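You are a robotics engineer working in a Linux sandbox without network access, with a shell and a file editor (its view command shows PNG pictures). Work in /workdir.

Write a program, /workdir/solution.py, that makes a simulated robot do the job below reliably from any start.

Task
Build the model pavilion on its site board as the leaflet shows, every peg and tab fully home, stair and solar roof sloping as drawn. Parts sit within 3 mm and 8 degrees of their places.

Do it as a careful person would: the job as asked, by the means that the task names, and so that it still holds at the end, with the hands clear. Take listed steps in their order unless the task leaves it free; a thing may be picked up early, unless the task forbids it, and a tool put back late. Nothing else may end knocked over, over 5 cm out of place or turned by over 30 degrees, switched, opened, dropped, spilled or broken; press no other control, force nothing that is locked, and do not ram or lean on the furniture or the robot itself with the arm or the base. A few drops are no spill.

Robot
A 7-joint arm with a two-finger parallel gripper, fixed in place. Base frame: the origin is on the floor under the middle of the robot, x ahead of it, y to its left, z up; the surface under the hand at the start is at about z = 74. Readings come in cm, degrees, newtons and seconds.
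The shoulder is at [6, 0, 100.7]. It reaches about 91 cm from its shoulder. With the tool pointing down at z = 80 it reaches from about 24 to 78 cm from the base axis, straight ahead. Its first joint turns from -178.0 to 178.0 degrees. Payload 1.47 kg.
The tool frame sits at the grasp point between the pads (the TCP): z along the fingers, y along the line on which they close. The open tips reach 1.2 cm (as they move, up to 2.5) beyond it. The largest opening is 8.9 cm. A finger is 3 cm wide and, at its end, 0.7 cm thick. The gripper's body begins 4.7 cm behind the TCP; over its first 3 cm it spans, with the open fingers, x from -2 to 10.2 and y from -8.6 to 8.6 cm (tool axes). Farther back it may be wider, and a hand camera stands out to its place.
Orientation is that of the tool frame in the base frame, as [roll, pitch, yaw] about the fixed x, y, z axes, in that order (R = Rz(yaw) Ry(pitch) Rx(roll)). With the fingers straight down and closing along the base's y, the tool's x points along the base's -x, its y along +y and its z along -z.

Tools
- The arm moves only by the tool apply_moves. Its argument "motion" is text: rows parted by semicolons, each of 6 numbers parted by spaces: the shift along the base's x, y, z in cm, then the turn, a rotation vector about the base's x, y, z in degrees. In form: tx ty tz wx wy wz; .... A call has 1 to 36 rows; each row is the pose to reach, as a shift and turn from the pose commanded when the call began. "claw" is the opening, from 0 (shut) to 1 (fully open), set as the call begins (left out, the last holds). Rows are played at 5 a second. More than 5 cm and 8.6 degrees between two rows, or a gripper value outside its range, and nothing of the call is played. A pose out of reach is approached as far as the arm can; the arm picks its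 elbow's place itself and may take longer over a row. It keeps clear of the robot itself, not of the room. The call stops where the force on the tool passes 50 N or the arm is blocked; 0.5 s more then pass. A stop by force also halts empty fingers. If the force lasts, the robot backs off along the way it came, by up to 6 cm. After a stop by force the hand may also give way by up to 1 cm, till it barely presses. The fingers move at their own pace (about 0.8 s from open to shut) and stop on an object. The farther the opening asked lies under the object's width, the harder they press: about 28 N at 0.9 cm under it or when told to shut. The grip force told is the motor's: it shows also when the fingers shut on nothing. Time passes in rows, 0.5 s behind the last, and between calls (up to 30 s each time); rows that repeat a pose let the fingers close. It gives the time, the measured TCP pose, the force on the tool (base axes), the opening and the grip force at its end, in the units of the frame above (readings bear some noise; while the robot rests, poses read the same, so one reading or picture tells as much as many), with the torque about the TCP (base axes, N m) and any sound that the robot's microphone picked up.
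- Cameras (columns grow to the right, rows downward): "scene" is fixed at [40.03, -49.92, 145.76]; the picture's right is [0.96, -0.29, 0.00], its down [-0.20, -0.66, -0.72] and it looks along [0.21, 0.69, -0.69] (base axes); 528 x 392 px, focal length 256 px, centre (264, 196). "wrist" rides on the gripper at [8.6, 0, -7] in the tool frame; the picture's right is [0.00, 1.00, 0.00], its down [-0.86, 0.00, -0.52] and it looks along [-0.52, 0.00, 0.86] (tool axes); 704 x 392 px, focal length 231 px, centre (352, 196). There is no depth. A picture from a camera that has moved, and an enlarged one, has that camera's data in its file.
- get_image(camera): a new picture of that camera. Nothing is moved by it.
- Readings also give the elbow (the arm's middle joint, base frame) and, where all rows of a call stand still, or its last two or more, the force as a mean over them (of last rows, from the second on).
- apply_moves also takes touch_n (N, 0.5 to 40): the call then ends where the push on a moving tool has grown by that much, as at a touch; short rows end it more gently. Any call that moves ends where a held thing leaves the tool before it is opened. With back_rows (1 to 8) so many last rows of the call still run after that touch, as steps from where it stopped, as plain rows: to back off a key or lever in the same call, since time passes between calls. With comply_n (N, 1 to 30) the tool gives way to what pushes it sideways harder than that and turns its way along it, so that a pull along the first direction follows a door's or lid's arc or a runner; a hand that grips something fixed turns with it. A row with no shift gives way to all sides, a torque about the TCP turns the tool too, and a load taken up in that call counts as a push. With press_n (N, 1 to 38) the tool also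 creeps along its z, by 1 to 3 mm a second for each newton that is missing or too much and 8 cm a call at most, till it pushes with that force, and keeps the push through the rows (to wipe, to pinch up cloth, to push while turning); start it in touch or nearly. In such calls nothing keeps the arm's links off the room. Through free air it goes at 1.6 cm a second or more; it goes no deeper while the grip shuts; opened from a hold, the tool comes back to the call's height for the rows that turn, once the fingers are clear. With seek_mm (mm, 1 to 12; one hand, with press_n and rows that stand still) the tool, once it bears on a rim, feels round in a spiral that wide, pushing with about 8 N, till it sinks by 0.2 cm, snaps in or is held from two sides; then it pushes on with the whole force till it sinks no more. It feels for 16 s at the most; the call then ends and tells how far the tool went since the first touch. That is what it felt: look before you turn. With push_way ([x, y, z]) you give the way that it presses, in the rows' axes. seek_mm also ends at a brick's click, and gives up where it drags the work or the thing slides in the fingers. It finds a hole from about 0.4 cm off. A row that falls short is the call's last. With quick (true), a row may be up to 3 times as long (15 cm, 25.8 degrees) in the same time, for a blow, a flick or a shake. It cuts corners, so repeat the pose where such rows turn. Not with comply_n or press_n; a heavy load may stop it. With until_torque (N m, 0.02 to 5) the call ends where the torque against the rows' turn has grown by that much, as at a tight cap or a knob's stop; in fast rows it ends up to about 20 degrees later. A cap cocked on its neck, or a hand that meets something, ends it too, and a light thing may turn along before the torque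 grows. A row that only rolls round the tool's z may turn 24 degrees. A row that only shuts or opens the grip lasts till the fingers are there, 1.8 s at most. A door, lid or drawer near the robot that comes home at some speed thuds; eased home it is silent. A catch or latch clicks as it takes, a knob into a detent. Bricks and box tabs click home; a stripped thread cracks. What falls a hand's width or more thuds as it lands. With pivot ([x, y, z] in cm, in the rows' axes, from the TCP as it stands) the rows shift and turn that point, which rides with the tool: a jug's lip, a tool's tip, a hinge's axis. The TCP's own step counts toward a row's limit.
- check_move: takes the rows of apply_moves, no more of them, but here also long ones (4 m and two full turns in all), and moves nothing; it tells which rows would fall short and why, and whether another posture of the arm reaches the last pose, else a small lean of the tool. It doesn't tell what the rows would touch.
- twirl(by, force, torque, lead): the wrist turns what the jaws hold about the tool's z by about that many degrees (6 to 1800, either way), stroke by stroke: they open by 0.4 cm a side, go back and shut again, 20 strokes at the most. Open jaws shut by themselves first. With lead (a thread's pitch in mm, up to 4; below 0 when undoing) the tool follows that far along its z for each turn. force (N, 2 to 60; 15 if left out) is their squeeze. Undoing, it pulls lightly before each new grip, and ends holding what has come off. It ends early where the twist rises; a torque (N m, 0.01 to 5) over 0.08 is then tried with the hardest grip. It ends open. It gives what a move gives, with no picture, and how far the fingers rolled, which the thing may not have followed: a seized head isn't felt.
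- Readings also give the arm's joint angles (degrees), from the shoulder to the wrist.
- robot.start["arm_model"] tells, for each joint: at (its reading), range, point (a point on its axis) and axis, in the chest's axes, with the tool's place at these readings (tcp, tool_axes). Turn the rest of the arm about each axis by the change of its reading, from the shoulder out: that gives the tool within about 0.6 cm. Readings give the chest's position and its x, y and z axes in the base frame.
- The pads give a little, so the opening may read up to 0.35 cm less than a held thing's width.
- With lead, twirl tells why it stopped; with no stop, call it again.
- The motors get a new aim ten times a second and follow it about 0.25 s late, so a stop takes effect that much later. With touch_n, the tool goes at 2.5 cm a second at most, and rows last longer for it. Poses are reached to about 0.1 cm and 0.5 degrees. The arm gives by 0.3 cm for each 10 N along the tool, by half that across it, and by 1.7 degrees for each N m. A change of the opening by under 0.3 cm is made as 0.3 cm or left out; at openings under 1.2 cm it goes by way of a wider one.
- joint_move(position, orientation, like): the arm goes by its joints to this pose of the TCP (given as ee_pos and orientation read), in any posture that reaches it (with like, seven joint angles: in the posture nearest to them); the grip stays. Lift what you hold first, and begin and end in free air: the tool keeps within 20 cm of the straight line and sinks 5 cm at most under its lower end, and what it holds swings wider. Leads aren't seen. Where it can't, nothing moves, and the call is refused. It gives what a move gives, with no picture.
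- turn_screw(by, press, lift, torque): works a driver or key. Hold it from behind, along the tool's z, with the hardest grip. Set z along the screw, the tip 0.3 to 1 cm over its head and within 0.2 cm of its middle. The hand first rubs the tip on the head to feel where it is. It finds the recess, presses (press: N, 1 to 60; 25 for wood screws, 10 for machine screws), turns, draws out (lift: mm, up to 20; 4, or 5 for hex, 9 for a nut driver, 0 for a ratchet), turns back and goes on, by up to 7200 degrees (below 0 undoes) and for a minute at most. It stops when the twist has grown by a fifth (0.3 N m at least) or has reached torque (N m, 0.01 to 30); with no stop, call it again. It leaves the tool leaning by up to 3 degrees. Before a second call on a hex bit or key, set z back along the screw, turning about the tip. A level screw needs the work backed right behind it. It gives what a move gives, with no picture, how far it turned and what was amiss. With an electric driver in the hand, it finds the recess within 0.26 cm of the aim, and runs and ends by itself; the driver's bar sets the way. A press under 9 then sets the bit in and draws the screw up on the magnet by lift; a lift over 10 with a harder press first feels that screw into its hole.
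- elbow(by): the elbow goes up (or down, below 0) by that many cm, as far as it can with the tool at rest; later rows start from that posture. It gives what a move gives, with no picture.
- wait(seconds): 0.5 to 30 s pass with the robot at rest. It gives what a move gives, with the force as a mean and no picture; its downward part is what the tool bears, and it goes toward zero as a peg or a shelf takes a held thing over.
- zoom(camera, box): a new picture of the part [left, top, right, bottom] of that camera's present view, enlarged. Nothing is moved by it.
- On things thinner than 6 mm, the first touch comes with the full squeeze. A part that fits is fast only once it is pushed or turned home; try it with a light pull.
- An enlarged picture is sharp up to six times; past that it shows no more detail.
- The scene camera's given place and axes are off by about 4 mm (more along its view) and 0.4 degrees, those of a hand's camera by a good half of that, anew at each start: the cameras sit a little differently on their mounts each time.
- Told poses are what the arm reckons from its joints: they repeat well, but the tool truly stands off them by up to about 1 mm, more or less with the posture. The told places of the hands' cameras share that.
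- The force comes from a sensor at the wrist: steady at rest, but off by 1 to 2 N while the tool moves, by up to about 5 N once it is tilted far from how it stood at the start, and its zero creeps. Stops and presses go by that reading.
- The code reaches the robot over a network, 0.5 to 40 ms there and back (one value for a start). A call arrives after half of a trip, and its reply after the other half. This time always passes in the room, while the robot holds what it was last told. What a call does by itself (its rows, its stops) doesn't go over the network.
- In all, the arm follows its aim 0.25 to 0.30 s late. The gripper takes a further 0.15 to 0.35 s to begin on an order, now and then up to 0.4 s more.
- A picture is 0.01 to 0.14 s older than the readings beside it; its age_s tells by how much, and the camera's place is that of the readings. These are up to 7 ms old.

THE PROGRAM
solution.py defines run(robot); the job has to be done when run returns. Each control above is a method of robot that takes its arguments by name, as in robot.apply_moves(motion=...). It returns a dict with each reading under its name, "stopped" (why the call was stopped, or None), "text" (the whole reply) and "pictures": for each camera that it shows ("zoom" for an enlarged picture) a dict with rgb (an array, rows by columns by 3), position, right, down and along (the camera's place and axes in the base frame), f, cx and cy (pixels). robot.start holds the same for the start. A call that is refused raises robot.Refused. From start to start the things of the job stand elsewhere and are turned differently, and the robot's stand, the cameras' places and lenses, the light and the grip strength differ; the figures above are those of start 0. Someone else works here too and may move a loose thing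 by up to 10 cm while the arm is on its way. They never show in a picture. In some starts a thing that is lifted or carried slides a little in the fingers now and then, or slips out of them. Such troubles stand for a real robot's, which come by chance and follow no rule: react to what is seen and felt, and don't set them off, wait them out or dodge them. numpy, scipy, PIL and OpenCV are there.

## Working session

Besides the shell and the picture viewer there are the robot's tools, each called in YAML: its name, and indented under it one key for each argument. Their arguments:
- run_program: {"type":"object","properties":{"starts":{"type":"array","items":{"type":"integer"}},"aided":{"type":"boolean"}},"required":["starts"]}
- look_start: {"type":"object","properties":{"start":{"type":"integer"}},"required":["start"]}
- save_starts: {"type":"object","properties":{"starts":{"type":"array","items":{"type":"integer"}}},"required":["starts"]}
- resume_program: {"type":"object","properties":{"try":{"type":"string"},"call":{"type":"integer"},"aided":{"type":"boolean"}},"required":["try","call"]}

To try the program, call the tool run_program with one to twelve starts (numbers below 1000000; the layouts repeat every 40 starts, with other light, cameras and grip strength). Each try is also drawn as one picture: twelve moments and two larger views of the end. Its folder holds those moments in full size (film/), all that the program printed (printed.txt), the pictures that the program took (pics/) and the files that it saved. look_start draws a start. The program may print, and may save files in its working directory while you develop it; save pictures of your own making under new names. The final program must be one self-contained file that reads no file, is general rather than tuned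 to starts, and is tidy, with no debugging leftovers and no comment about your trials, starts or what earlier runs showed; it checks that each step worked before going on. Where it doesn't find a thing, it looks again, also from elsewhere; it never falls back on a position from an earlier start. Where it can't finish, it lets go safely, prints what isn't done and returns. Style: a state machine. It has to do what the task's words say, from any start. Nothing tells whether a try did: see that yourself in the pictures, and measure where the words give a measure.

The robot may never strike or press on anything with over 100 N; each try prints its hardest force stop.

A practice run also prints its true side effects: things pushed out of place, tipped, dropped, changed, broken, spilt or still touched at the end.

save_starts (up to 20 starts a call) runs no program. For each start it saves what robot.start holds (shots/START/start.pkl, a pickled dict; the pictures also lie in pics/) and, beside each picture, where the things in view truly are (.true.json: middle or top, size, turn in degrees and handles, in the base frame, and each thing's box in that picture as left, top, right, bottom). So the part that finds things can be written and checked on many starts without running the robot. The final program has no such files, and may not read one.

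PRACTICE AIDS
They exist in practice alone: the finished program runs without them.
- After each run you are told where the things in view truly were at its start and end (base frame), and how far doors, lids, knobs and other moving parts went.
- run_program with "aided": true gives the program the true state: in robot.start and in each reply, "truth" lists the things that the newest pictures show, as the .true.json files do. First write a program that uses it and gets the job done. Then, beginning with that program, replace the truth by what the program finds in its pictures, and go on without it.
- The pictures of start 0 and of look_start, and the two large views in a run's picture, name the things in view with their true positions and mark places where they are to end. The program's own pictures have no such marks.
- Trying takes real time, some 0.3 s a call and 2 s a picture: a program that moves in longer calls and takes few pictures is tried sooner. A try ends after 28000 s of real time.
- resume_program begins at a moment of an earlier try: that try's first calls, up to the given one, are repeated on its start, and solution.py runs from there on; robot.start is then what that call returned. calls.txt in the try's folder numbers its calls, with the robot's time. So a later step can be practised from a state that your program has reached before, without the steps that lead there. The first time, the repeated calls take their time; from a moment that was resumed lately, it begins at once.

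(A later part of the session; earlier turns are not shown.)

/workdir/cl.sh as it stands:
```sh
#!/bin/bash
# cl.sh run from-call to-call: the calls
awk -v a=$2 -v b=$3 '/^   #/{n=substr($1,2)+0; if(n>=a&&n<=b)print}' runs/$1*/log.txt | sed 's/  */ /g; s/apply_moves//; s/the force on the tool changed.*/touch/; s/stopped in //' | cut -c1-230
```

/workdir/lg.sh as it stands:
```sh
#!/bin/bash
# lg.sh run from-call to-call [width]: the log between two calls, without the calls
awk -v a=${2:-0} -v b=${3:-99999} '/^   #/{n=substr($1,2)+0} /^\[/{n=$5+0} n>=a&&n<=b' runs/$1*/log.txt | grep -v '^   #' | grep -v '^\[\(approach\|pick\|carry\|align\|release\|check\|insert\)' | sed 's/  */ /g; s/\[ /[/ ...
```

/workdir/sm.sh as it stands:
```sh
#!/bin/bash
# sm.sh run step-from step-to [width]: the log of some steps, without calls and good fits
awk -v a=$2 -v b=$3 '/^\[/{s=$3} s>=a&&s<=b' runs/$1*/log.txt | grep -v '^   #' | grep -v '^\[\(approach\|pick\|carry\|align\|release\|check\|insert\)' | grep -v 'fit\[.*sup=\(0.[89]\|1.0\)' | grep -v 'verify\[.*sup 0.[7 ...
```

```bash
cd /workdir && cat src/h_build.py
```

```text
# ---------------------------------------------------------------- the builder
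ENTRY = 0.8     # how far the peg's end stands over its hole while the two are measured
IN_HAND = np.array([0.25, 0.06, 0.25, 1.0, 4.0, 1.0])   # spread for a part in the fingers, in the tool's frame
HOPS = sorted(((0.15 * i, 0.15 * j) for i in range(-4, 5) for j in range(-2, 3)), key=lambda h: np.hypot(h[0], 1.7 * h[1]))
OVERLOOKS = ((0, 52), (38, 52), (50, 34), (0, 32), (-50, 34), (-38, 52))    # bearing from the board's, and radius
SIDES = ((0, 25), (-70, -6), (70, -6), (-120, -6), (120, -6), (0, -8), (0, 40))  # twist and lean of views of one place


class Hand:
    """The arm with its camera and the part that it holds. H is that part's pose in the tool's frame."""

    def __init__(self, robot, scene):
        self.robot, self.scene, self.arm = robot, scene, Arm(robot)
        self.chain = self.arm.chain
        self.camera = inv(self.arm.T) @ camera_of(robot.start['pictures']['wrist'])
        self.mount = np.eye(4)
        self.kind = self.H = None

    @property
    def load(self):
        return Thing(self.kind, self.arm.T @ self.H)

    def hold(self, kind, H):
        self.kind, self.H, self.arm.held = kind, H, self.arm.opening

    def let_go(self, opening):
        self.kind, self.H, self.arm.held = None, None, 0.0
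        self.arm.grip(opening)

    def travel(self, goal, opening=None):
        """Takes the hand, and what it holds, to the goal by a clear way; tells whether it got there."""
        arm, held = self.arm, self.H is not None
        if arm.q[5] < 0 or self.chain.solve(arm.T, limited=False) is None:
            self.soar(self.vantage(self.chain.bearing(arm.T[:3, 3]), 50))
        arm.raise_elbow()
        blocks = hand_blocks(*sorted(round(w, 1) for w in (arm.opening, arm.opening if opening is None else opening)))
        path = route(self.scene.room(), self.chain, arm.T, goal, blocks, (self.H, self.kind.shape.blocks) if held else None)
        if path is None:
            return False
        step = 3.0 if held else 4.0
        rows = between(arm.T, path[0], 2.0) + [path[0]] * bool(path[0][2, 3] > arm.T[2, 3] + 0.5)
        for T, following in zip(path[1:], path[2:] + [None]):
            if following is None or len(between(rows[-1], following, step)) > 1:
                rows += between(rows[-1], T, step)
        if arm.follow(rows, opening) or not arm.at(path[-1]):
            return False
        return not arm.line(goal, 0.5 if held else 2.0, rest=1, **(dict(touch_n=5) if held else {}))

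    def visit(self, T, opening=0.0):
        """The same for a place to look from, which has to be well clear of all things."""
        return self.scene.room().gap(T, hand_blocks(0, round(opening, 1)), 3) > 2.5 and self.travel(T, opening)

    def picture(self, raw):
        return Picture(raw, self.arm.T, self.arm.opening, self.mount)

    def look(self, *things):
        """The camera's picture, and an enlarged one of these things."""
        whole = self.picture(self.robot.get_image(camera='wrist')['pictures']['wrist'])
        size = np.array(whole.size)
        uv = np.clip(whole.project(np.vstack([apply(t.T, t.kind.shape.points) for t in things])), 0, size)
        share = np.clip(((np.ptp(uv, axis=0) + 2.0 * whole.scale(things[0].middle)) / size).max(), 0.25, 0.6)
        corner = np.clip((uv.min(0) + uv.max(0) - share * size) / 2, 0, size * (1 - share))
        frame = np.r_[corner, corner + share * size].astype(int).tolist()
        return [whole, self.picture(self.robot.zoom(camera='wrist', box=frame)['pictures']['zoom'])]

    def scan(self):
        """The camera's whole view at twice the detail."""
        whole = self.robot.get_image(camera='wrist')['pictures']['wrist']
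        h, w = whole['rgb'].shape[:2]
        quarters = [self.robot.zoom(camera='wrist', box=[x, y, x + w // 2, y + h // 2])['pictures']['zoom']
                    for y in (0, h // 2) for x in (0, w // 2)]
        return self.picture(mosaic(whole, quarters))

    def facing(self, point, distance, R, high=0.25):
        """The tool's pose with that rotation that shows the point in the picture, high over the finger tips."""
        return pose(point - R @ apply(self.camera, distance * unit((0, -high, 1))), R)

    def attitude(self, point, twist=0.0, lean=28.0):
        """A rotation of the tool for looking at the point; these defaults look straight down."""
        return turn(Z, self.chain.bearing(point) + 180 + twist) @ turn(Y, lean) @ DOWN

    def look_round(self, point, distance, sides, count):
        """Views of the point from so many of the sides."""
        views = (self.scan() for side in sides if self.visit(self.facing(point, distance, self.attitude(point, *side))))
        return list(itertools.islice(views, count))

    def vantage(self, bearing, radius):
        """The tool's pose that looks straight down on that place from high over it."""
        point = np.r_[self.chain.shoulder[:2] + radius * turn(Z, bearing)[:2, 0], TABLE_Z]
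        return self.facing(point, 47, self.attitude(point), 0.0)

    def soar(self, T):
        """Goes up, then by the joints to a vantage; tells whether it got there."""
        arm, q, opening = self.arm, self.chain.solve(T), 0 if self.H is None else None
        if arm.T[2, 3] < TABLE_Z + 30:
            arm.line(shifted(arm.T, Z * (TABLE_Z + 36 - arm.T[2, 3])), opening=opening)
        if arm.q[5] < 0:    # a wrist that has folded over can rise only with the tool leaning outward
            arm.line(pose(T[:3, 3], swung(arm.T[:3, 2], T[:3, 2]) @ arm.T[:3, :3]))
        return q is not None and arm.swing(T, q) and not arm.line(T, rest=1, opening=opening)

    def overlook(self, bearing, places):
        """Views of the table from high over these places."""
        vantages = [self.vantage(bearing + aside, radius) for aside, radius in places]
        return [self.scan() for T in vantages if self.soar(T) or self.scene.board and self.visit(T)]

    def measure_load(self, pictures):
        """Measures where the part is in the fingers; tells whether it is known. It may have slid or swung far."""
        frame = self.arm.T @ pose((0, 0, tip_of(self.arm.opening) - 0.8))
        seen = fit(self.load, pictures, self.scene.things(), IN_HAND, frame)
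        if seen.support < 0.7:
            far = fit(self.load, pictures, self.scene.things(), 3 * IN_HAND, frame)
            seen = far if far.support > seen.support + 0.12 else seen
        if seen.support > 0.55:
            self.H = inv(self.arm.T) @ seen.T
        return seen.support > 0.55 or seen.edges < 60


class Builder:
    """The state machine. Each state is a method that does one thing and returns the next state."""

    def __init__(self, robot):
        self.scene = Scene()
        self.hand = Hand(robot, self.scene)
        self.arm, self.chain = self.hand.arm, self.hand.chain
        self.views = []
        self.step = 0
        self.part = self.take = self.put = None
        self.seating = True     # whether the part goes to its seat or to a rest on the table
        self.trouble = None     # where to begin a search
        self.barred = set()
        self.tries = Counter()
        self.failure = None

    def run(self):
        state = self.survey
        while state is not None:
            state = self.do(state)

    def do(self, state):
        try:
            return state()
        except Slipped:
            return self.let_down if self.arm.opening > 0.3 else self.recover
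        except self.hand.robot.Refused as refusal:
            if self.spent('refused', 3):
                return None if state == self.finish else self.give_up(f'the robot refuses: {refusal}')
            return self.choose if self.hand.H is None else self.set_aside

    def spent(self, what, limit):
        """Counts a try at something in this step; tells whether there were too many."""
        self.tries[what, self.step] += 1
        return self.tries[what, self.step] > limit

    def give_up(self, why):
        self.failure = why
        return self.finish

    # ------------------------------------------------------------ states: getting to know the table
    def survey(self):
        scene, hand = self.scene, self.hand
        first, views = self.chain.bearing(self.arm.T[:3, 3]), []
        for aside in np.sign(first) * np.array([0, -40, 40, -80, 80]):
            views += hand.overlook(first, [(aside, 52)])
            scene.table = Table(TABLE_Z, views, self.chain.shoulder[:2] - 120)
            board, merit = scene.finder(views).find(BOARD)
            if merit > 1.1:
                break
        else:
            return self.give_up('the site board was not found')
        scene.board = board
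        self.views = hand.overlook(self.chain.bearing(board.middle), OVERLOOKS)
        scene.board = fit(board, self.views, [], np.array([0.5, 0.5, 1.0, 0.2, 0.2, 2.0]))
        scene.table = Table(scene.board.T[2, 3] - BOARD_TOP, self.views, self.chain.shoulder[:2] - 120)
        merit, leaflet = find_leaflet(self.views, scene.table, self.chain.shoulder)
        scene.leaflet = leaflet if merit > 1.5 else None
        return self.calibrate

    def calibrate(self):
        scene, hand = self.scene, self.hand
        self.views += hand.look_round(scene.board.middle, 25, ((-110, -5), (-50, -12), (0, 25), (50, -12), (110, -5)), 5)
        hand.mount, scene.board.T = calibrated(scene.board, self.views)
        scene.table.z = scene.board.T[2, 3] - BOARD_TOP
        for picture in self.views:
            picture.remount(hand.mount)
        return self.take_stock

    def take_stock(self):
        self.scene.find_racks(self.views)
        self.scene.find_parts(self.views)
        self.views = []
        return self.search if self.scene.lacking() else self.choose

    def search(self):
        """Looks round the place of a trouble, then farther afield, till all parts are known."""
        scene, hand = self.scene, self.hand
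        bearing = self.chain.bearing(scene.board.middle)
        rounds = [lambda: hand.look_round(self.trouble, 26, SIDES, 3)] * (self.trouble is not None)
        rounds += [lambda: hand.overlook(bearing, OVERLOOKS)]
        rounds += [lambda p=p: hand.look_round(p, 32, SIDES, 2) for p in scene.table.places(self.chain.shoulder)]
        for views in (look() for look in rounds):
            scene.update(views)
            if not scene.lacking():
                break
        self.trouble = None
        return self.choose

    # ------------------------------------------------------------ states: planning
    def choose(self):
        scene = self.scene
        self.step = scene.tally()
        if self.step is None:
            return self.inspect
        kind = LEAFLET_STEPS[self.step][0]
        if self.spent('choose', 16):
            return self.give_up(f'the {kind.name} would not go home')
        if all(t.kind is not kind for t in scene.loose):
            return self.give_up(f'the {kind.name} was not found') if self.spent('search', 1) else self.search
        for self.part, self.seating, holds in self.plans(kind):
            if holds:
                self.take, self.put = holds
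                return self.approach
        self.part = next(t for t in scene.loose if t.kind is kind)
        self.trouble = self.part.middle
        self.barred.clear()
        return self.give_up(f'there is no way to take the {kind.name}') if self.spent('plan', 4) else self.drag

    def plans(self, kind):
        """What to move next, best first: the part, whether it goes to its seat, and the holds if there are any."""
        scene, seat = self.scene, self.scene.seat(self.step)
        strays = [t for t in scene.loose if scene.on_board(t)]
        parts = [t for t in strays if t.kind is kind] or [t for t in scene.loose if t.kind is kind]
        parts.sort(key=lambda t: abs(t.T[2, 2]) < 0.99)
        for stray in strays:
            if stray.kind is not kind and Room(-np.inf, [stray]).gap(seat, kind.shape.blocks) < 1:
                yield stray, False, self.clearing(stray)
        for part in parts:
            yield part, True, self.planner(part).transfer(kind, part.T, seat, barred=self.barred)
        for part in parts:
            spot = scene.free_spot(self.chain.shoulder, part)
            yield part, False, self.planner(part).detour(kind, part.T, seat, spot, self.barred)
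        for other in sorted(scene.loose, key=lambda t: np.linalg.norm(t.middle - parts[0].middle)):
            if other is not parts[0] and (other in strays or np.linalg.norm(other.middle - parts[0].middle) < 12):
                yield other, False, self.clearing(other)

    def planner(self, *but):
        return Planner(self.chain, self.hand.camera[:3, 3], self.scene.room(*but))

    def clearing(self, part):
        """The holds that take a part out of the way."""
        planner = self.planner(part)
        rests = planner.rests(part.kind, self.scene.free_spot(self.chain.shoulder, part))
        return planner.cheapest(part.kind, part.T, rests, self.barred)[1]

    # ------------------------------------------------------------ states: taking a part
    def approach(self):
        scene, hand, part, take = self.scene, self.hand, self.part, self.take
        opening, pictures = take.grasp.width + take.play, []
        upright = swung(take.tool[:3, 2], -Z) @ take.tool[:3, :3]
        if angle_between(take.tool[:3, 2], -Z) > 20 and hand.visit(hand.facing(part.middle, 19, upright), opening):
            pictures += hand.look(part)
        if not hand.travel(shifted(take.tool, HOVER * Z), opening):
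            return self.back_off
        pictures += hand.look(part)
        seen, merit = scene.finder(pictures, part).confirm(part)
        near = [t for t in scene.loose if t is not part and np.linalg.norm(t.middle - part.middle) < 16]
        if merit < LIKELY and seen.support < 0.8:
            scene.forget(part)
        moved = any(scene.verify(t, pictures[::2]) is None for t in near) and not self.spent('neighbours', 2)
        if moved or part not in scene.loose:
            self.trouble = part.middle
            return self.search
        shift, turned = apart(part.kind, seen.T, part.T)
        part.T, take.T = seen.T, aligned(part.kind, seen.T, take.T)
        return self.choose if shift > 0.5 or turned > 8 or scene.is_home(part, self.step) else self.pick

    def pick(self):
        arm, take = self.arm, self.take
        arm.line(shifted(take.tool, (HOVER - 1.5) * Z), 1.0)
        touched = arm.line(take.tool, 0.5, touch_n=4) or arm.line(take.tool)
        if touched and arm.T[2, 3] > take.tool[2, 3] + 0.3:
            return self.back_off
        arm.grip(0)
        if not -0.45 < arm.opening - take.grasp.width < 0.3:
            arm.grip(take.grasp.width + take.play)
            return self.back_off
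        error = offset(inv(arm.T) @ take.tool, np.eye(4))
        self.scene.forget(self.part)
        self.hand.hold(self.part.kind, nudged(np.eye(4), error * [1, 0, 1, 0, 1, 0]) @ inv(take.grasp.G))
        return self.release if arm.rise(2.0, 0.4) else self.carry

    def back_off(self):
        """After a failed try to take a part: up again, and no more of that grasp."""
        self.barred.update(g for g in grasps_of(self.part.kind) if g.like(self.take.grasp))
        self.arm.rise(HOVER)
        return self.choose

    def drag(self):
        """Draws a part that can't be taken where it lies into the open, if that can be done."""
        arm, way = self.arm, self.planner(self.part).haul(self.part, self.scene.table)
        if way and self.hand.travel(shifted(way[0], 4 * Z), 0):
            if arm.line(shifted(way[0], -0.8 * Z), 0.25, touch_n=3):
                end = shifted(arm.T, way[1][:3, 3] - way[0][:3, 3])
                arm.follow([arm.T] * 5 + between(arm.T, end, 0.3) + [end], press_n=6, push_way=[0, 0, -1])
            arm.rise(5)
            self.scene.forget(self.part)
        return self.search

    def let_down(self):
        """Lowers a part that hangs anyhow in the fingers till it touches something."""
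        self.arm.held = 0.0
        self.arm.line(shifted(self.arm.aim, (self.scene.table.z - self.arm.aim[2, 3]) * Z), 0.5, touch_n=3)
        return self.recover

    def recover(self):
        """The part has left the hand: up and away from it, and look where it lies."""
        self.trouble = np.r_[self.hand.load.middle[:2], self.scene.table.z + 3]
        self.hand.let_go(self.arm.opening + 0.8)
        self.arm.rise(5)
        return self.search

    # ------------------------------------------------------------ states: placing a part
    def tool_for(self, up):
        """The tool's pose that has the held part that far over its goal."""
        kind, H = self.hand.kind, self.hand.H
        return shifted(aligned(kind, self.put.T, self.put.tool @ H), up * Z) @ inv(H)

    @property
    def short(self):
        """How far the held part stands over its goal."""
        return self.hand.load.middle[2] - Thing(self.hand.kind, self.tool_for(0) @ self.hand.H).middle[2]

    def carry(self):
        if self.hand.travel(self.tool_for(PEG + ENTRY)):
            return self.align
        self.arm.rise(4)
        return self.set_aside if self.spent('carry', 1) else self.carry

    def align(self):
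        scene, hand, arm = self.scene, self.hand, self.arm
        for _ in range(3):
            pictures = hand.look(hand.load, Thing(hand.kind, self.tool_for(0) @ hand.H))
            known = hand.measure_load(pictures)
            if self.seating:
                seat = scene.seat_in(pictures, self.step, hand.load)
                if seat is None or not known:
                    self.trouble = self.put.T[:3, 3]
                    return self.set_aside
                self.put.T = aligned(hand.kind, seat, self.put.T)
            d = offset(self.tool_for(PEG + ENTRY), arm.T)
            if np.linalg.norm(d[:2]) < 0.25 and np.linalg.norm(d[3:]) < 0.025:
                break
            arm.line(self.tool_for(PEG + ENTRY), 0.3, rest=1, touch_n=5)
        return self.insert if self.seating else self.lay_down

    def insert(self):
        """Feels for the hole: down till it touches, and if that is the rim, up, a little aside and down again."""
        arm = self.arm
        across = unit(arm.T[:3, 1] * [1, 1, 0])
        hops = [x * np.cross(Z, across) + y * across for x, y in HOPS[:(5, 13, 25)[self.tries['insert', self.step] % 3]]]
        felt, over = [], PEG + 0.25
        while hops:
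            hop = hops.pop(0)
            arm.line(shifted(self.tool_for(over), hop), 0.3)
            arm.line(shifted(self.tool_for(-0.9), hop), 0.1, touch_n=9)
            felt.append((self.short, hop))
            (lowest, best), rim = min(felt, key=lambda f: f[0]), max(short for short, _ in felt)
            if self.short < max(0.12, rim - 0.36):
                return self.release
            if rim > PEG + 0.5:     # that is no rim
                break
            if lowest < rim - 0.36 and best is not hop:
                hops.insert(0, best)
                felt = [f for f in felt if f[1] is not best]
            over = max(over, rim + 0.35)
            arm.line(shifted(arm.aim, (over - self.short) * Z), 0.3)
        self.tries['insert', self.step] += 1
        arm.line(self.tool_for(max(PEG, self.short) + ENTRY), 0.3, rest=1)
        return self.align if self.tries['insert', self.step] % 3 else self.set_aside

    def set_aside(self):
        """Finds a rest on the table for the part as it is held."""
        hand, planner = self.hand, self.planner()
        grasp = Grasp(inv(hand.H), self.take.grasp.width, 0.0)
        rests = planner.rests(hand.kind, self.scene.free_spot(self.chain.shoulder, hand.load))
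        holds = [(risk, planner.hold(hand.kind, T, grasp)) for risk, T in rests]
        holds = [(risk + hold.cost, hold) for risk, hold in holds if hold]
        self.seating = False
        if not holds or self.spent('set aside', 6):
            return self.let_down
        self.put = min(holds, key=lambda h: h[0])[1]
        return self.carry

    def lay_down(self):
        self.arm.line(self.tool_for(0.6), 0.3, rest=1)
        self.arm.line(self.tool_for(-0.5), 0.1, touch_n=3)
        return self.release

    def release(self):
        self.part = self.hand.load
        self.hand.let_go(self.put.grasp.width + self.put.play)
        self.arm.rise(5)
        return self.check

    def check(self):
        """Looks whether the part stands where it was left; choose then counts it as built if that is its seat."""
        scene, part = self.scene, self.part
        pictures = self.hand.look(part)
        if self.seating and scene.track(pictures, part) and apart(part.kind, part.T, scene.seat(self.step))[0] < 1:
            part.T = scene.seat(self.step)
        part = fit(part, pictures, scene.things(), STILL)
        scene.loose.append(part)
        if part.support > CLEAR and (scene.is_home(part, self.step) or not self.seating) and self.trouble is None:
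            return self.choose
        self.trouble = part.middle if self.trouble is None else self.trouble
        return self.search

    # ------------------------------------------------------------ states: the end
    def inspect(self):
        """Looks the whole model over once more."""
        scene = self.scene
        scene.update(self.hand.look_round(apply(scene.board.T, (2, -2, 8)), 26, SIDES, 3))
        if scene.tally() is None or self.spent('inspect', 2):
            return self.finish
        self.trouble = scene.board.middle
        return self.search

    def finish(self):
        self.arm.rise(max(TABLE_Z + 30 - self.arm.T[2, 3], 0), ROW_SHIFT)
        left = [kind.name for step, (kind, _, _) in enumerate(LEAFLET_STEPS) if step not in self.scene.built]
        if left:
            print(f'Not done, as {self.failure or "the last look shows"}: {", ".join(left)}')
        return None


def run(robot):
    Builder(robot).run()
```

```bash
cd /workdir && ls runs | tail -12; ./sm.sh 026_start12 11 11 200 | head -60; cat tmp/edit.py; cat dev.py
```

```text
022_start6
022_start7
022_start9
023_start9
024_start1
024_start4
025_start3
025_start9
026_start10
026_start11
026_start12
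026_start14
 fit[confirm] #892 window screen: d=[0.01 0.09 0.07] r=[-0.19 0.3 0.18] sup=0.71 n=482 at [29.22 -28.3 79.39] tilt 179.6
 !! made drop [32.09, -26.05, 86.3]
[recover] step 11 call 900 t=1272 real=1497
[search] step 11 call 902 t=1279 real=1498
 verify[review] #923 rack of walls and columns sup 0.93 off [0.34 0.44]
 verify[review] #923 round tree sup 0.92 off [0.29 0.32]
 fit[confirm] #923 window screen: d=[-0. -0. -0.01] r=[0. -0.33 -0.] sup=0.59 n=927 at [36.45 -29.62 75.49] tilt 91.3
 find window screen: 1.61 [34.1 -29.03 75.45] yaw 75 tilt 90 sup 0.82 1.4s
[choose] step 11 call 923 t=1293 real=1520
 grasp window screen G [4.6 -2.67 2.16] z [-0.71 0.71 0.] w 4.3 costs 4.17 2.53 3.37 play 1.3 1.3 lean 44>45 rest [39.7 47.61 78.57] [-1. -0. -0.]
 fit[confirm] #931 window screen: d=[-0.05 0.02 -0.09] r=[1.48 -0.99 -0.41] sup=0.75 n=794 at [32.22 -28.55 75.36] tilt 89.5
 fit[confirm] #931 window screen: d=[-0.48 0.21 -0.2] r=[0.94 -0.07 0.34] sup=0.60 n=790 at [35.98 -29.42 75.24] tilt 89.7
[lay_down] step 11 call 944 t=1357 real=1643
 fit[check] #950 window screen: d=[-0.28 0.09 0.02] r=[0. -0.78 -0.33] sup=0.53 n=213 at [39.43 47.72 78.64] tilt 90.9
[search] step 11 call 950 t=1364 real=1648
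 !! gone[review] #971 window screen [37.58 47.37 78.61]
 fit[confirm] #971 window screen: d=[-0.01 -0. -0.01] r=[0.1 0.02 -0.01] sup=0.66 n=894 at [34.8 51.2 74.33] tilt 89.8
 find window screen: 1.66 [37.2 51.66 74.35] yaw -79 tilt 90 sup 0.84 1.1s
[choose] step 11 call 971 t=1378 real=1664
 grasp window screen G [-0.55 -2.67 1.89] z [0.71 0.71 0.] w 4.9 costs 3.64 4.18 3.29 play 1.3 1.3 lean 45>45 rest [37.49 49.11 78.57] [1. 0. -0.]
 fit[confirm] #979 window screen: d=[-0.01 -0.06 -0.18] r=[-0.34 0.01 -0.02] sup=0.72 n=1022 at [34.8 51.14 74.17] tilt 89.9
[lay_down] step 11 call 989 t=1434 real=1744
[choose] step 11 call 995 t=1440 real=1749
 grasp window screen G [-0.68 0. 5.53] z [0.87 0. -0.5] w 0.6 costs 1.03 1.33 4.75 play 1.3 0.9 lean 30>60 seat
[choose] step 11 call 1003 t=1452 real=1760
 grasp window screen G [0.68 0. 5.53] z [-0.87 0. -0.5] w 0.6 costs 1.03 1.61 5.39 play 1.3 0.9 lean 29>60 seat
[choose] step 11 call 1011 t=1462 real=1772
 grasp window screen G [0.68 0. 5.53] z [-0.87 0. -0.5] w 0.6 costs 1.03 1.36 4.75 play 1.3 0.9 lean 30>60 seat
[choose] step 11 call 1019 t=1472 real=1781
 grasp window screen G [-0.68 0. 5.53] z [0.87 0. -0.5] w 0.6 costs 1.03 1.60 5.39 play 1.3 0.9 lean 29>60 seat
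 == seated window screen [0.1 0.06 0.01] [-0.28 -0.14 -0.09] in tool [-0.01 -0.11 -0.05] calls 2 -> release
[choose] step 11 call 1043 t=1511 real=1829
 grasp roof G [-2. 0. 3.16] z [0. 0. -1.] w 4.6 costs 1.91 0.04 0.00 play 1.3 1.3 lean 0>0 seat
def sub(f,a,b,n=1):
    s=open(f).read(); assert s.count(a)>=1,(f,a); open(f,'w').write(s.replace(a,b,n))
def between(f,a,b,new):
    s=open(f).read(); i=s.index(a); j=s.index(b,i) if b else len(s); open(f,'w').write(s[:i]+new+s[j:])
import glob,pickle,json,sys,time
for _f in sorted(glob.glob('/workdir/src/*.py')): exec(compile(open(_f).read(),_f,'exec'))
np.set_printoptions(suppress=True,precision=3,linewidth=200)
NAMES={'grey lift core':CORE,'white column':COLUMN,'orange wall':WALL,'yellow end wall':END_WALL,'teal window screen':SCREEN,'round tree':ROUND_TREE,'pointed tree':POINTED_TREE,'red stair':STAIRS,'solar roof':SOLAR,'gold lantern':LANTERN,'white upper floor':FLOOR,'grey roof':ROOF,'blue dome':DOME,'model site board':BOARD}
def truth(s):
    out={}
    for c in ('scene','wrist'):
        for x in json.load(open(f'/workdir/shots/{s}/pics/000_{c}.true.json'))['things']: out[(x['name'],tuple(x['centre']))]=x
    return [x for x in out.values() if x['name'] in NAMES]
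def tpose(x):
    k=NAMES[x['name']]; T=level(*x['centre'],x['yaw']); return k,T@pose(-k.shape.middle)
def survey_pics(path,mount=np.eye(4)):
    D=pickle.load(open(path,'rb')); out=[]
    for d in D['log']:
        st=d['state']; T=pose(st['ee_pos'],Rotation.from_euler('xyz',st['orientation'],degrees=True).as_matrix())
        out.append(Picture(mosaic(d['full'],d['tiles']),T,st['width'],mount))
    return out
def draw(p,things,scale=1,col=(255,0,255),others=None):
    im=np.clip(p.rgb,0,255).astype(np.uint8)[...,::-1].copy()
    if scale!=1: im=cv2.resize(im,None,fx=scale,fy=scale,interpolation=cv2.INTER_AREA if scale<1 else cv2.INTER_CUBIC)
    for t in things:
        tr=Trace(t,p,[o for o in (things if others is None else others) if o is not t],0.1)
        for u,v in tr.uv*scale: im[min(int(v),im.shape[0]-1),min(int(u),im.shape[1]-1)]=col
    return im
def tile(ims,cols):
    h=max(i.shape[0] for i in ims); w=max(i.shape[1] for i in ims); rows=(len(ims)+cols-1)//cols
    M=np.zeros((rows*h,cols*w,3),np.uint8)
    for k,i in enumerate(ims): M[k//cols*h:k//cols*h+i.shape[0],k%cols*w:k%cols*w+i.shape[1]]=i
    return M
def world(s):
    o,K=pickle.load(open(f'tmp/w{s}.pkl','rb')); tb=Table.__new__(Table); tb.z=74.0; tb.outline=o
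    return tb,[Thing(globals()[n],T) for n,T in K]
def crop(p,t,things=None,size=240,half=None):
    c=p.project(t.middle); h=(half or t.kind.shape.radius*1.5+0.8)*p.scale(t.middle); k=size/2/h
    M=np.array([[k,0,size/2-k*c[0]+0.5*k-0.5],[0,k,size/2-k*c[1]+0.5*k-0.5]])
    im=cv2.warpAffine(np.clip(p.rgb,0,255).astype(np.uint8)[...,::-1].copy(),M,(size,size),flags=cv2.INTER_CUBIC)
    tr=Trace(t,p,[o for o in things or [] if o is not t],0.1)
    for u,v in (tr.uv-c)*k+size/2:
        if 0<=u<size and 0<=v<size: im[int(v),int(u)]=(255,0,255)
    return im
import io,os
class Un(pickle.Unpickler):
    def persistent_load(s,n): return globals()[n]
def rdir(r): return glob.glob(f'/workdir/runs/{r}*')[0] if not os.path.isdir(f'/workdir/runs/{r}') else f'/workdir/runs/{r}'
def snap(r,call,name=None):
    S=pickle.load(open(rdir(r)+'/dbg.pkl','rb'))['snaps']
    n,nm,step,blob=[s for s in S.values() if s[0]==call and name in(None,s[1])][0]
    b=Builder.__new__(Builder); vars(b).update(Un(io.BytesIO(blob)).load()); b.camera=b.hand_['camera']; b.mount=b.hand_['mount']; b.barred=set(); return b
def raw(r,call):
    C=[int(l.split()[0]) for l in open(rdir(r)+'/calls.txt') if l.split()[3] in('get_image','zoom')]
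    F=sorted([f for f in glob.glob(rdir(r)+'/pics/*.png') if '/000_' not in f],key=lambda f:int(os.path.basename(f).split('_')[0]))
    f=F[C.index(call)-len(C)]; j=json.load(open(f[:-4]+'.json'))
    return dict({k:np.array(v) if isinstance(v,list) else v for k,v in j.items()},rgb=cv2.imread(f)[...,::-1].copy())
def pic(r,call,b,opening=0,scan=False):
    w=raw(r,call)
    if scan: w=mosaic(w,[raw(r,call+i) for i in range(1,5)])
    return Picture(w,camera_of(w)@inv(b.camera),opening,b.mount)
def scans(r,b,upto,since=0):
    C=[l.split() for l in open(rdir(r)+'/calls.txt')]
    return [pic(r,int(c[0]),b,0,True) for i,c in enumerate(C) if c[3]=='get_image' and since<=int(c[0])<=upto and [x[3] for x in C[i+1:i+5]]==['zoom']*4]
def fits(r,kinds=None,who=None):
    for n,w,k,T0,T1,spread,frame,others,ps in pickle.load(open(rdir(r)+'/dbg.pkl','rb'))['fits']:
        if (kinds is None or k in kinds) and (who is None or w in who) and len(ps)<=2:
            P=[]
            for i,(T,tool,op,f,c) in enumerate(ps):
                p=Picture(raw(r,n-len(ps)+1+i),tool,op,np.eye(4)); p.T=T; P.append(p)
            yield n,w,k,T0,T1,spread,frame,[Thing(globals()[a],T) for a,T in others],P
```

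```bash
cd /workdir && ./lg.sh 026_start12 1019 1100 200 | head -40; ./cl.sh 026_start12 1028 1043; cat runs/026_start12/printed.txt | tail -40 | cut -c1-200; ls runs/026_start12 runs/026_start12/film
```

```text
[choose] step 11 call 1019 t=1472 real=1781
 grasp window screen G [-0.68 0. 5.53] z [0.87 0. -0.5] w 0.6 costs 1.03 1.60 5.39 play 1.3 0.9 lean 29>60 seat
 fit[confirm] #1027 window screen: d=[-0.04 -0.04 0.05] r=[-0.93 0.21 0.29] sup=0.96 n=590 at [38.46 44.89 78.58] tilt 89.9
 fit[confirm] #1027 window screen: d=[-0.06 -0.04 -0.01] r=[-0.91 0.21 0.29] sup=0.81 n=738 at [37.61 49.14 78.58] tilt 90.1
 fit[measure_load] #1037 window screen: d=[-0.08 0.07 -0.03] r=[-0.18 0.38 -0.05] sup=0.85 n=192 at [45.02 -1.43 82.11] tilt 0.5
 fit[seat_in] #1037 upper floor: d=[0.06 -0.01 0.02] r=[0.05 0.07 -0.09] sup=0.89 n=295 at [49.08 -0.72 80.27] tilt 0.2
 == seated window screen [0.1 0.06 0.01] [-0.28 -0.14 -0.09] in tool [-0.01 -0.11 -0.05] calls 2 -> release
 fit[check] #1043 window screen: d=[0.01 -0.06 0.04] r=[-0.18 -0.01 -0.08] sup=0.96 n=319 at [45.08 -1.32 80.84] tilt 0.2
[choose] step 11 call 1043 t=1511 real=1829
 grasp roof G [-2. 0. 3.16] z [0. 0. -1.] w 4.6 costs 1.91 0.04 0.00 play 1.3 1.3 lean 0>0 seat
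 fit[confirm] #1048 roof: d=[-0.03 -0.06 0.11] r=[-0.28 -0.01 -0.05] sup=0.94 n=835 at [52.6 -29.85 74.07] tilt 0.2
 fit[confirm] #1048 roof: d=[-0.04 -0.06 0.11] r=[-0.28 -0.14 -0.05] sup=0.73 n=830 at [52.59 -29.85 74.07] tilt 0.4
 !! made drop [53.24, -18.49, 84.64]
[recover] step 12 call 1056 t=1528 real=1844
[search] step 12 call 1058 t=1536 real=1845
 verify[track] #1079 site board sup 0.67 off [0.18 0.23]
 verify[review] #1079 window screen sup 0.71 off [0.05 0.38]
 verify[review] #1079 yellow end wall sup 0.64 off [0.1 0.15]
 verify[review] #1079 solar roof sup 0.73 off [0.09 0.95]
 !! gone[find_parts] #1079 roof [49.03 -0.94 86.13]
 fit[at] #1079 roof: d=[0. -0. 0.] r=[0.04 0. -0.] sup=0.86 n=593 at [53.35 -20.2 75.72] tilt 171.6
 fit[confirm] #1079 roof: d=[0. -0. 0.] r=[0.04 0. -0.] sup=0.86 n=593 at [53.35 -20.2 75.72] tilt 171.6
 fit[confirm] #1079 roof: d=[0.01 -0.04 0.05] r=[0.54 0.16 0.07] sup=0.76 n=1135 at [53.35 -20.16 75.18] tilt 8.9
 fit[confirm] #1079 roof: d=[0.01 -0.03 0.02] r=[0.43 0.1 0.05] sup=0.57 n=1134 at [53.35 -20.15 75.15] tilt 8.8
 find roof: 1.73 [53.34 -20.07 74.83] yaw 98 tilt 172 sup 0.86 5.0s
[choose] step 12 call 1079 t=1550 real=1871
 grasp roof G [-1.27 0. -0.95] z [-0.71 0. 0.71] w 4.6 costs 2.77 4.34 7.41 play 1.3 1.3 lean 53>66 rest [38.69 47.09 82.83] [-0.88 -0.37 -0.31]
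 fit[confirm] #1087 roof: d=[-0. -0.08 0.05] r=[-0.19 -0.16 0.09] sup=0.98 n=506 at [53.35 -20.28 75.78] tilt 171.8
 fit[confirm] #1087 roof: d=[0. -0.09 0.04] r=[-0.15 -0.2 0.09] sup=0.92 n=1162 at [53.34 -20.21 75.17] tilt 8.2
 fit[confirm] #1087 roof: d=[0. -0.09 0.05] r=[-0.23 -0.18 0.09] sup=0.63 n=1139 at [53.34 -20.2 75.18] tilt 8.1
[choose] step 12 call 1087 t=1569 real=1884
 grasp roof G [-2. 0. 3.16] z [0. 0. -1.] w 4.6 costs 1.91 0.35 0.00 play 1.3 1.3 lean 8>0 seat
 fit[confirm] #1091 roof: d=[-0.01 0.03 0.05] r=[0.13 0.02 0.05] sup=0.91 n=853 at [53.33 -20.17 75.22] tilt 8.3
 fit[confirm] #1091 roof: d=[-0.03 0.04 0.03] r=[0.07 -0.11 0.06] sup=0.90 n=498 at [53.32 -20.26 75.79] tilt 171.8
 fit[confirm] #1091 roof: d=[-0.02 0.04 0.05] r=[0.06 -0.09 0.06] sup=0.70 n=842 at [53.33 -20.17 75.23] tilt 8.2
 fit[measure_load] #1100 roof: d=[-0.01 -0.05 -0.06] r=[0.29 -0.2 0.01] sup=0.95 n=721 at [49.03 -0.85 86.61] tilt 0.5
 fit[seat_in] #1100 upper floor: d=[0.03 -0.02 0.01] r=[0.02 -0.2 0.02] sup=0.93 n=383 at [49.1 -0.88 80.27] tilt 0.3
 #1028  n=2 last=[-0.05 -0.04 -1.54 -0.94 0.19 0.31] {} -> p=[37.4, 50.32, 84.21] o=[-179.8, 30.1, 101.6] F=[0.6, 0.6, 0.6] w=1.92 g=0.0 el=112.69 q=[75, 57, -19, 55, -3, 94, -40] 
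 #1029  n=10 last=[-0.00 -0.00 -4.99 0.03 0.05 -0.04] {'touch_n': 4} -> p=[37.42, 50.29, 79.2] o=[-179.8, 30.1, 101.6] F=[0.4, 0.6, 0.4] w=1.92 g=0.1 el=111.2 q=[74, 60, -18, 58, -3, 88, -39] 
 #1030  n=1 last=[-0.01 0.01 0.01 0.03 0.05 -0.04] {} -> p=[37.42, 50.28, 79.21] o=[-179.8, 30.0, 101.6] F=[0.4, 0.5, 0.4] w=1.92 g=0.0 el=111.2 q=[74, 60, -18, 58, -3, 88, -39] 
 #1031  n=1 last=[0.00 0.00 0.00 0.00 0.00 0.00] {'claw': 0.0} -> p=[37.34, 50.34, 79.21] o=[-179.6, 29.9, 101.5] F=[0.5, 0.5, 0.5] w=0.6 g=27.2 el=111.2 q=[74, 60, -18, 58, -3, 88, -39] 
 #1032  n=6 last=[0.00 0.00 2.00 0.00 0.00 0.00] {} -> p=[37.33, 50.29, 81.3] o=[-179.6, 29.9, 101.5] F=[0.3, 0.7, 0.2] w=0.6 g=27.9 el=112.01 q=[74, 58, -18, 57, -3, 90, -39] 
 #1033  n=32 last=[9.86 -45.98 12.51 12.23 -112.16 -118.73] {} -> p=[47.2, 4.29, 93.78] o=[152.7, -52.8, -48.8] F=[0.4, 0.7, 0.6] w=0.6 g=27.5 el=120.3 q=[109, 48, -87, 129, -10, 61, 86] 
 #1034  n=4 last=[-2.23 -5.13 -0.22 -0.35 -16.90 -11.14] {} -> p=[44.98, -0.8, 93.53] o=[-179.5, -60.1, -83.2] F=[0.5, 0.5, 0.5] w=0.6 g=27.1 el=117.78 q=[112, 55, -92, 138, -6, 55, 100] 
 #1035  n=13 last=[0.00 -0.00 -5.80 0.02 0.01 -0.04] {'touch_n': 5} -> p=[45.01, -0.83, 87.73] o=[-179.6, -60.1, -83.0] F=[0.6, 0.6, 0.6] w=0.6 g=27.2 el=116.3 q=[107, 56, -82, 139, -3, 49, 105] 
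 #1038  n=2 last=[0.10 0.13 -0.45 0.56 0.01 0.17] {} -> p=[45.12, -0.69, 87.34] o=[-179.1, -59.3, -83.4] F=[0.6, 0.6, 0.7] w=0.6 g=27.4 el=116.52 q=[106, 56, -82, 139, -2, 48, 105] 
 #1039  n=18 last=[-0.01 0.00 -1.71 -0.03 0.03 -0.02] {'touch_n': 9} -> p=[45.11, -0.59, 86.47] o=[-179.1, -59.8, -83.5] F=[0.5, 0.7, 1.3] w=0.6 g=27.6 el=115.9 q=[105, 57, -80, 139, -2, 48, 106] STOP row 14: touch
 #1040  n=1 last=[0.00 0.00 0.00 0.00 0.00 0.00] {'claw': 0.16891891891891891} -> p=[45.06, -0.67, 86.45] o=[-179.7, -59.4, -82.9] F=[0.4, 0.5, 0.7] w=1.48 g=0.0 el=116.09 q=[105, 56, -80, 139, -2, 48, 105] 
 #1041  n=6 last=[0.00 0.00 5.00 0.00 0.00 0.00] {} -> p=[45.03, -0.66, 91.43] o=[-179.7, -59.4, -82.9] F=[0.5, 0.5, 0.6] w=1.48 g=0.0 el=117.39 q=[110, 55, -89, 139, -4, 53, 101] 
Not done, as the lift core was not found: lift core, orange wall, orange wall, column, column, column, column, upper floor, yellow end wall, yellow end wall, window screen, window screen, roof, dome, 
built 0 real 9232 s 0:sear 1:reco 1:sear 2:lay_ 2:reco 2:sear 2:hops5 3:reco 3:sear 4:reco 4:sear 4:sear 6:reco 6:sear 7:reco 7:sear 8:reco 8:sear 8:back 8:back 8:back 8:back 9:sear 11:reco 11:sear 11
runs/026_start12:
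calls.txt
dbg.pkl
film
film.png
log.txt
pics
printed.txt
sheet0.jpg
sheet1.jpg
sheet10.jpg
sheet11.jpg
sheet12.jpg
sheet13.jpg
sheet14.jpg
sheet15.jpg
sheet16.jpg
sheet17.jpg
sheet18.jpg
sheet19.jpg
sheet2.jpg
sheet20.jpg
sheet21.jpg
sheet22.jpg
sheet23.jpg
sheet24.jpg
sheet25.jpg
sheet26.jpg
sheet27.jpg
sheet28.jpg
sheet3.jpg
sheet4.jpg
sheet5.jpg
sheet6.jpg
sheet7.jpg
sheet8.jpg
sheet9.jpg
solution.py

runs/026_start12/film:
00_0s.png
01_88s.png
02_184s.png
03_441s.png
04_739s.png
05_1156s.png
06_1588s.png
07_1953s.png
08_2404s.png
09_3276s.png
10_4071s.png
11_5007s.png
```

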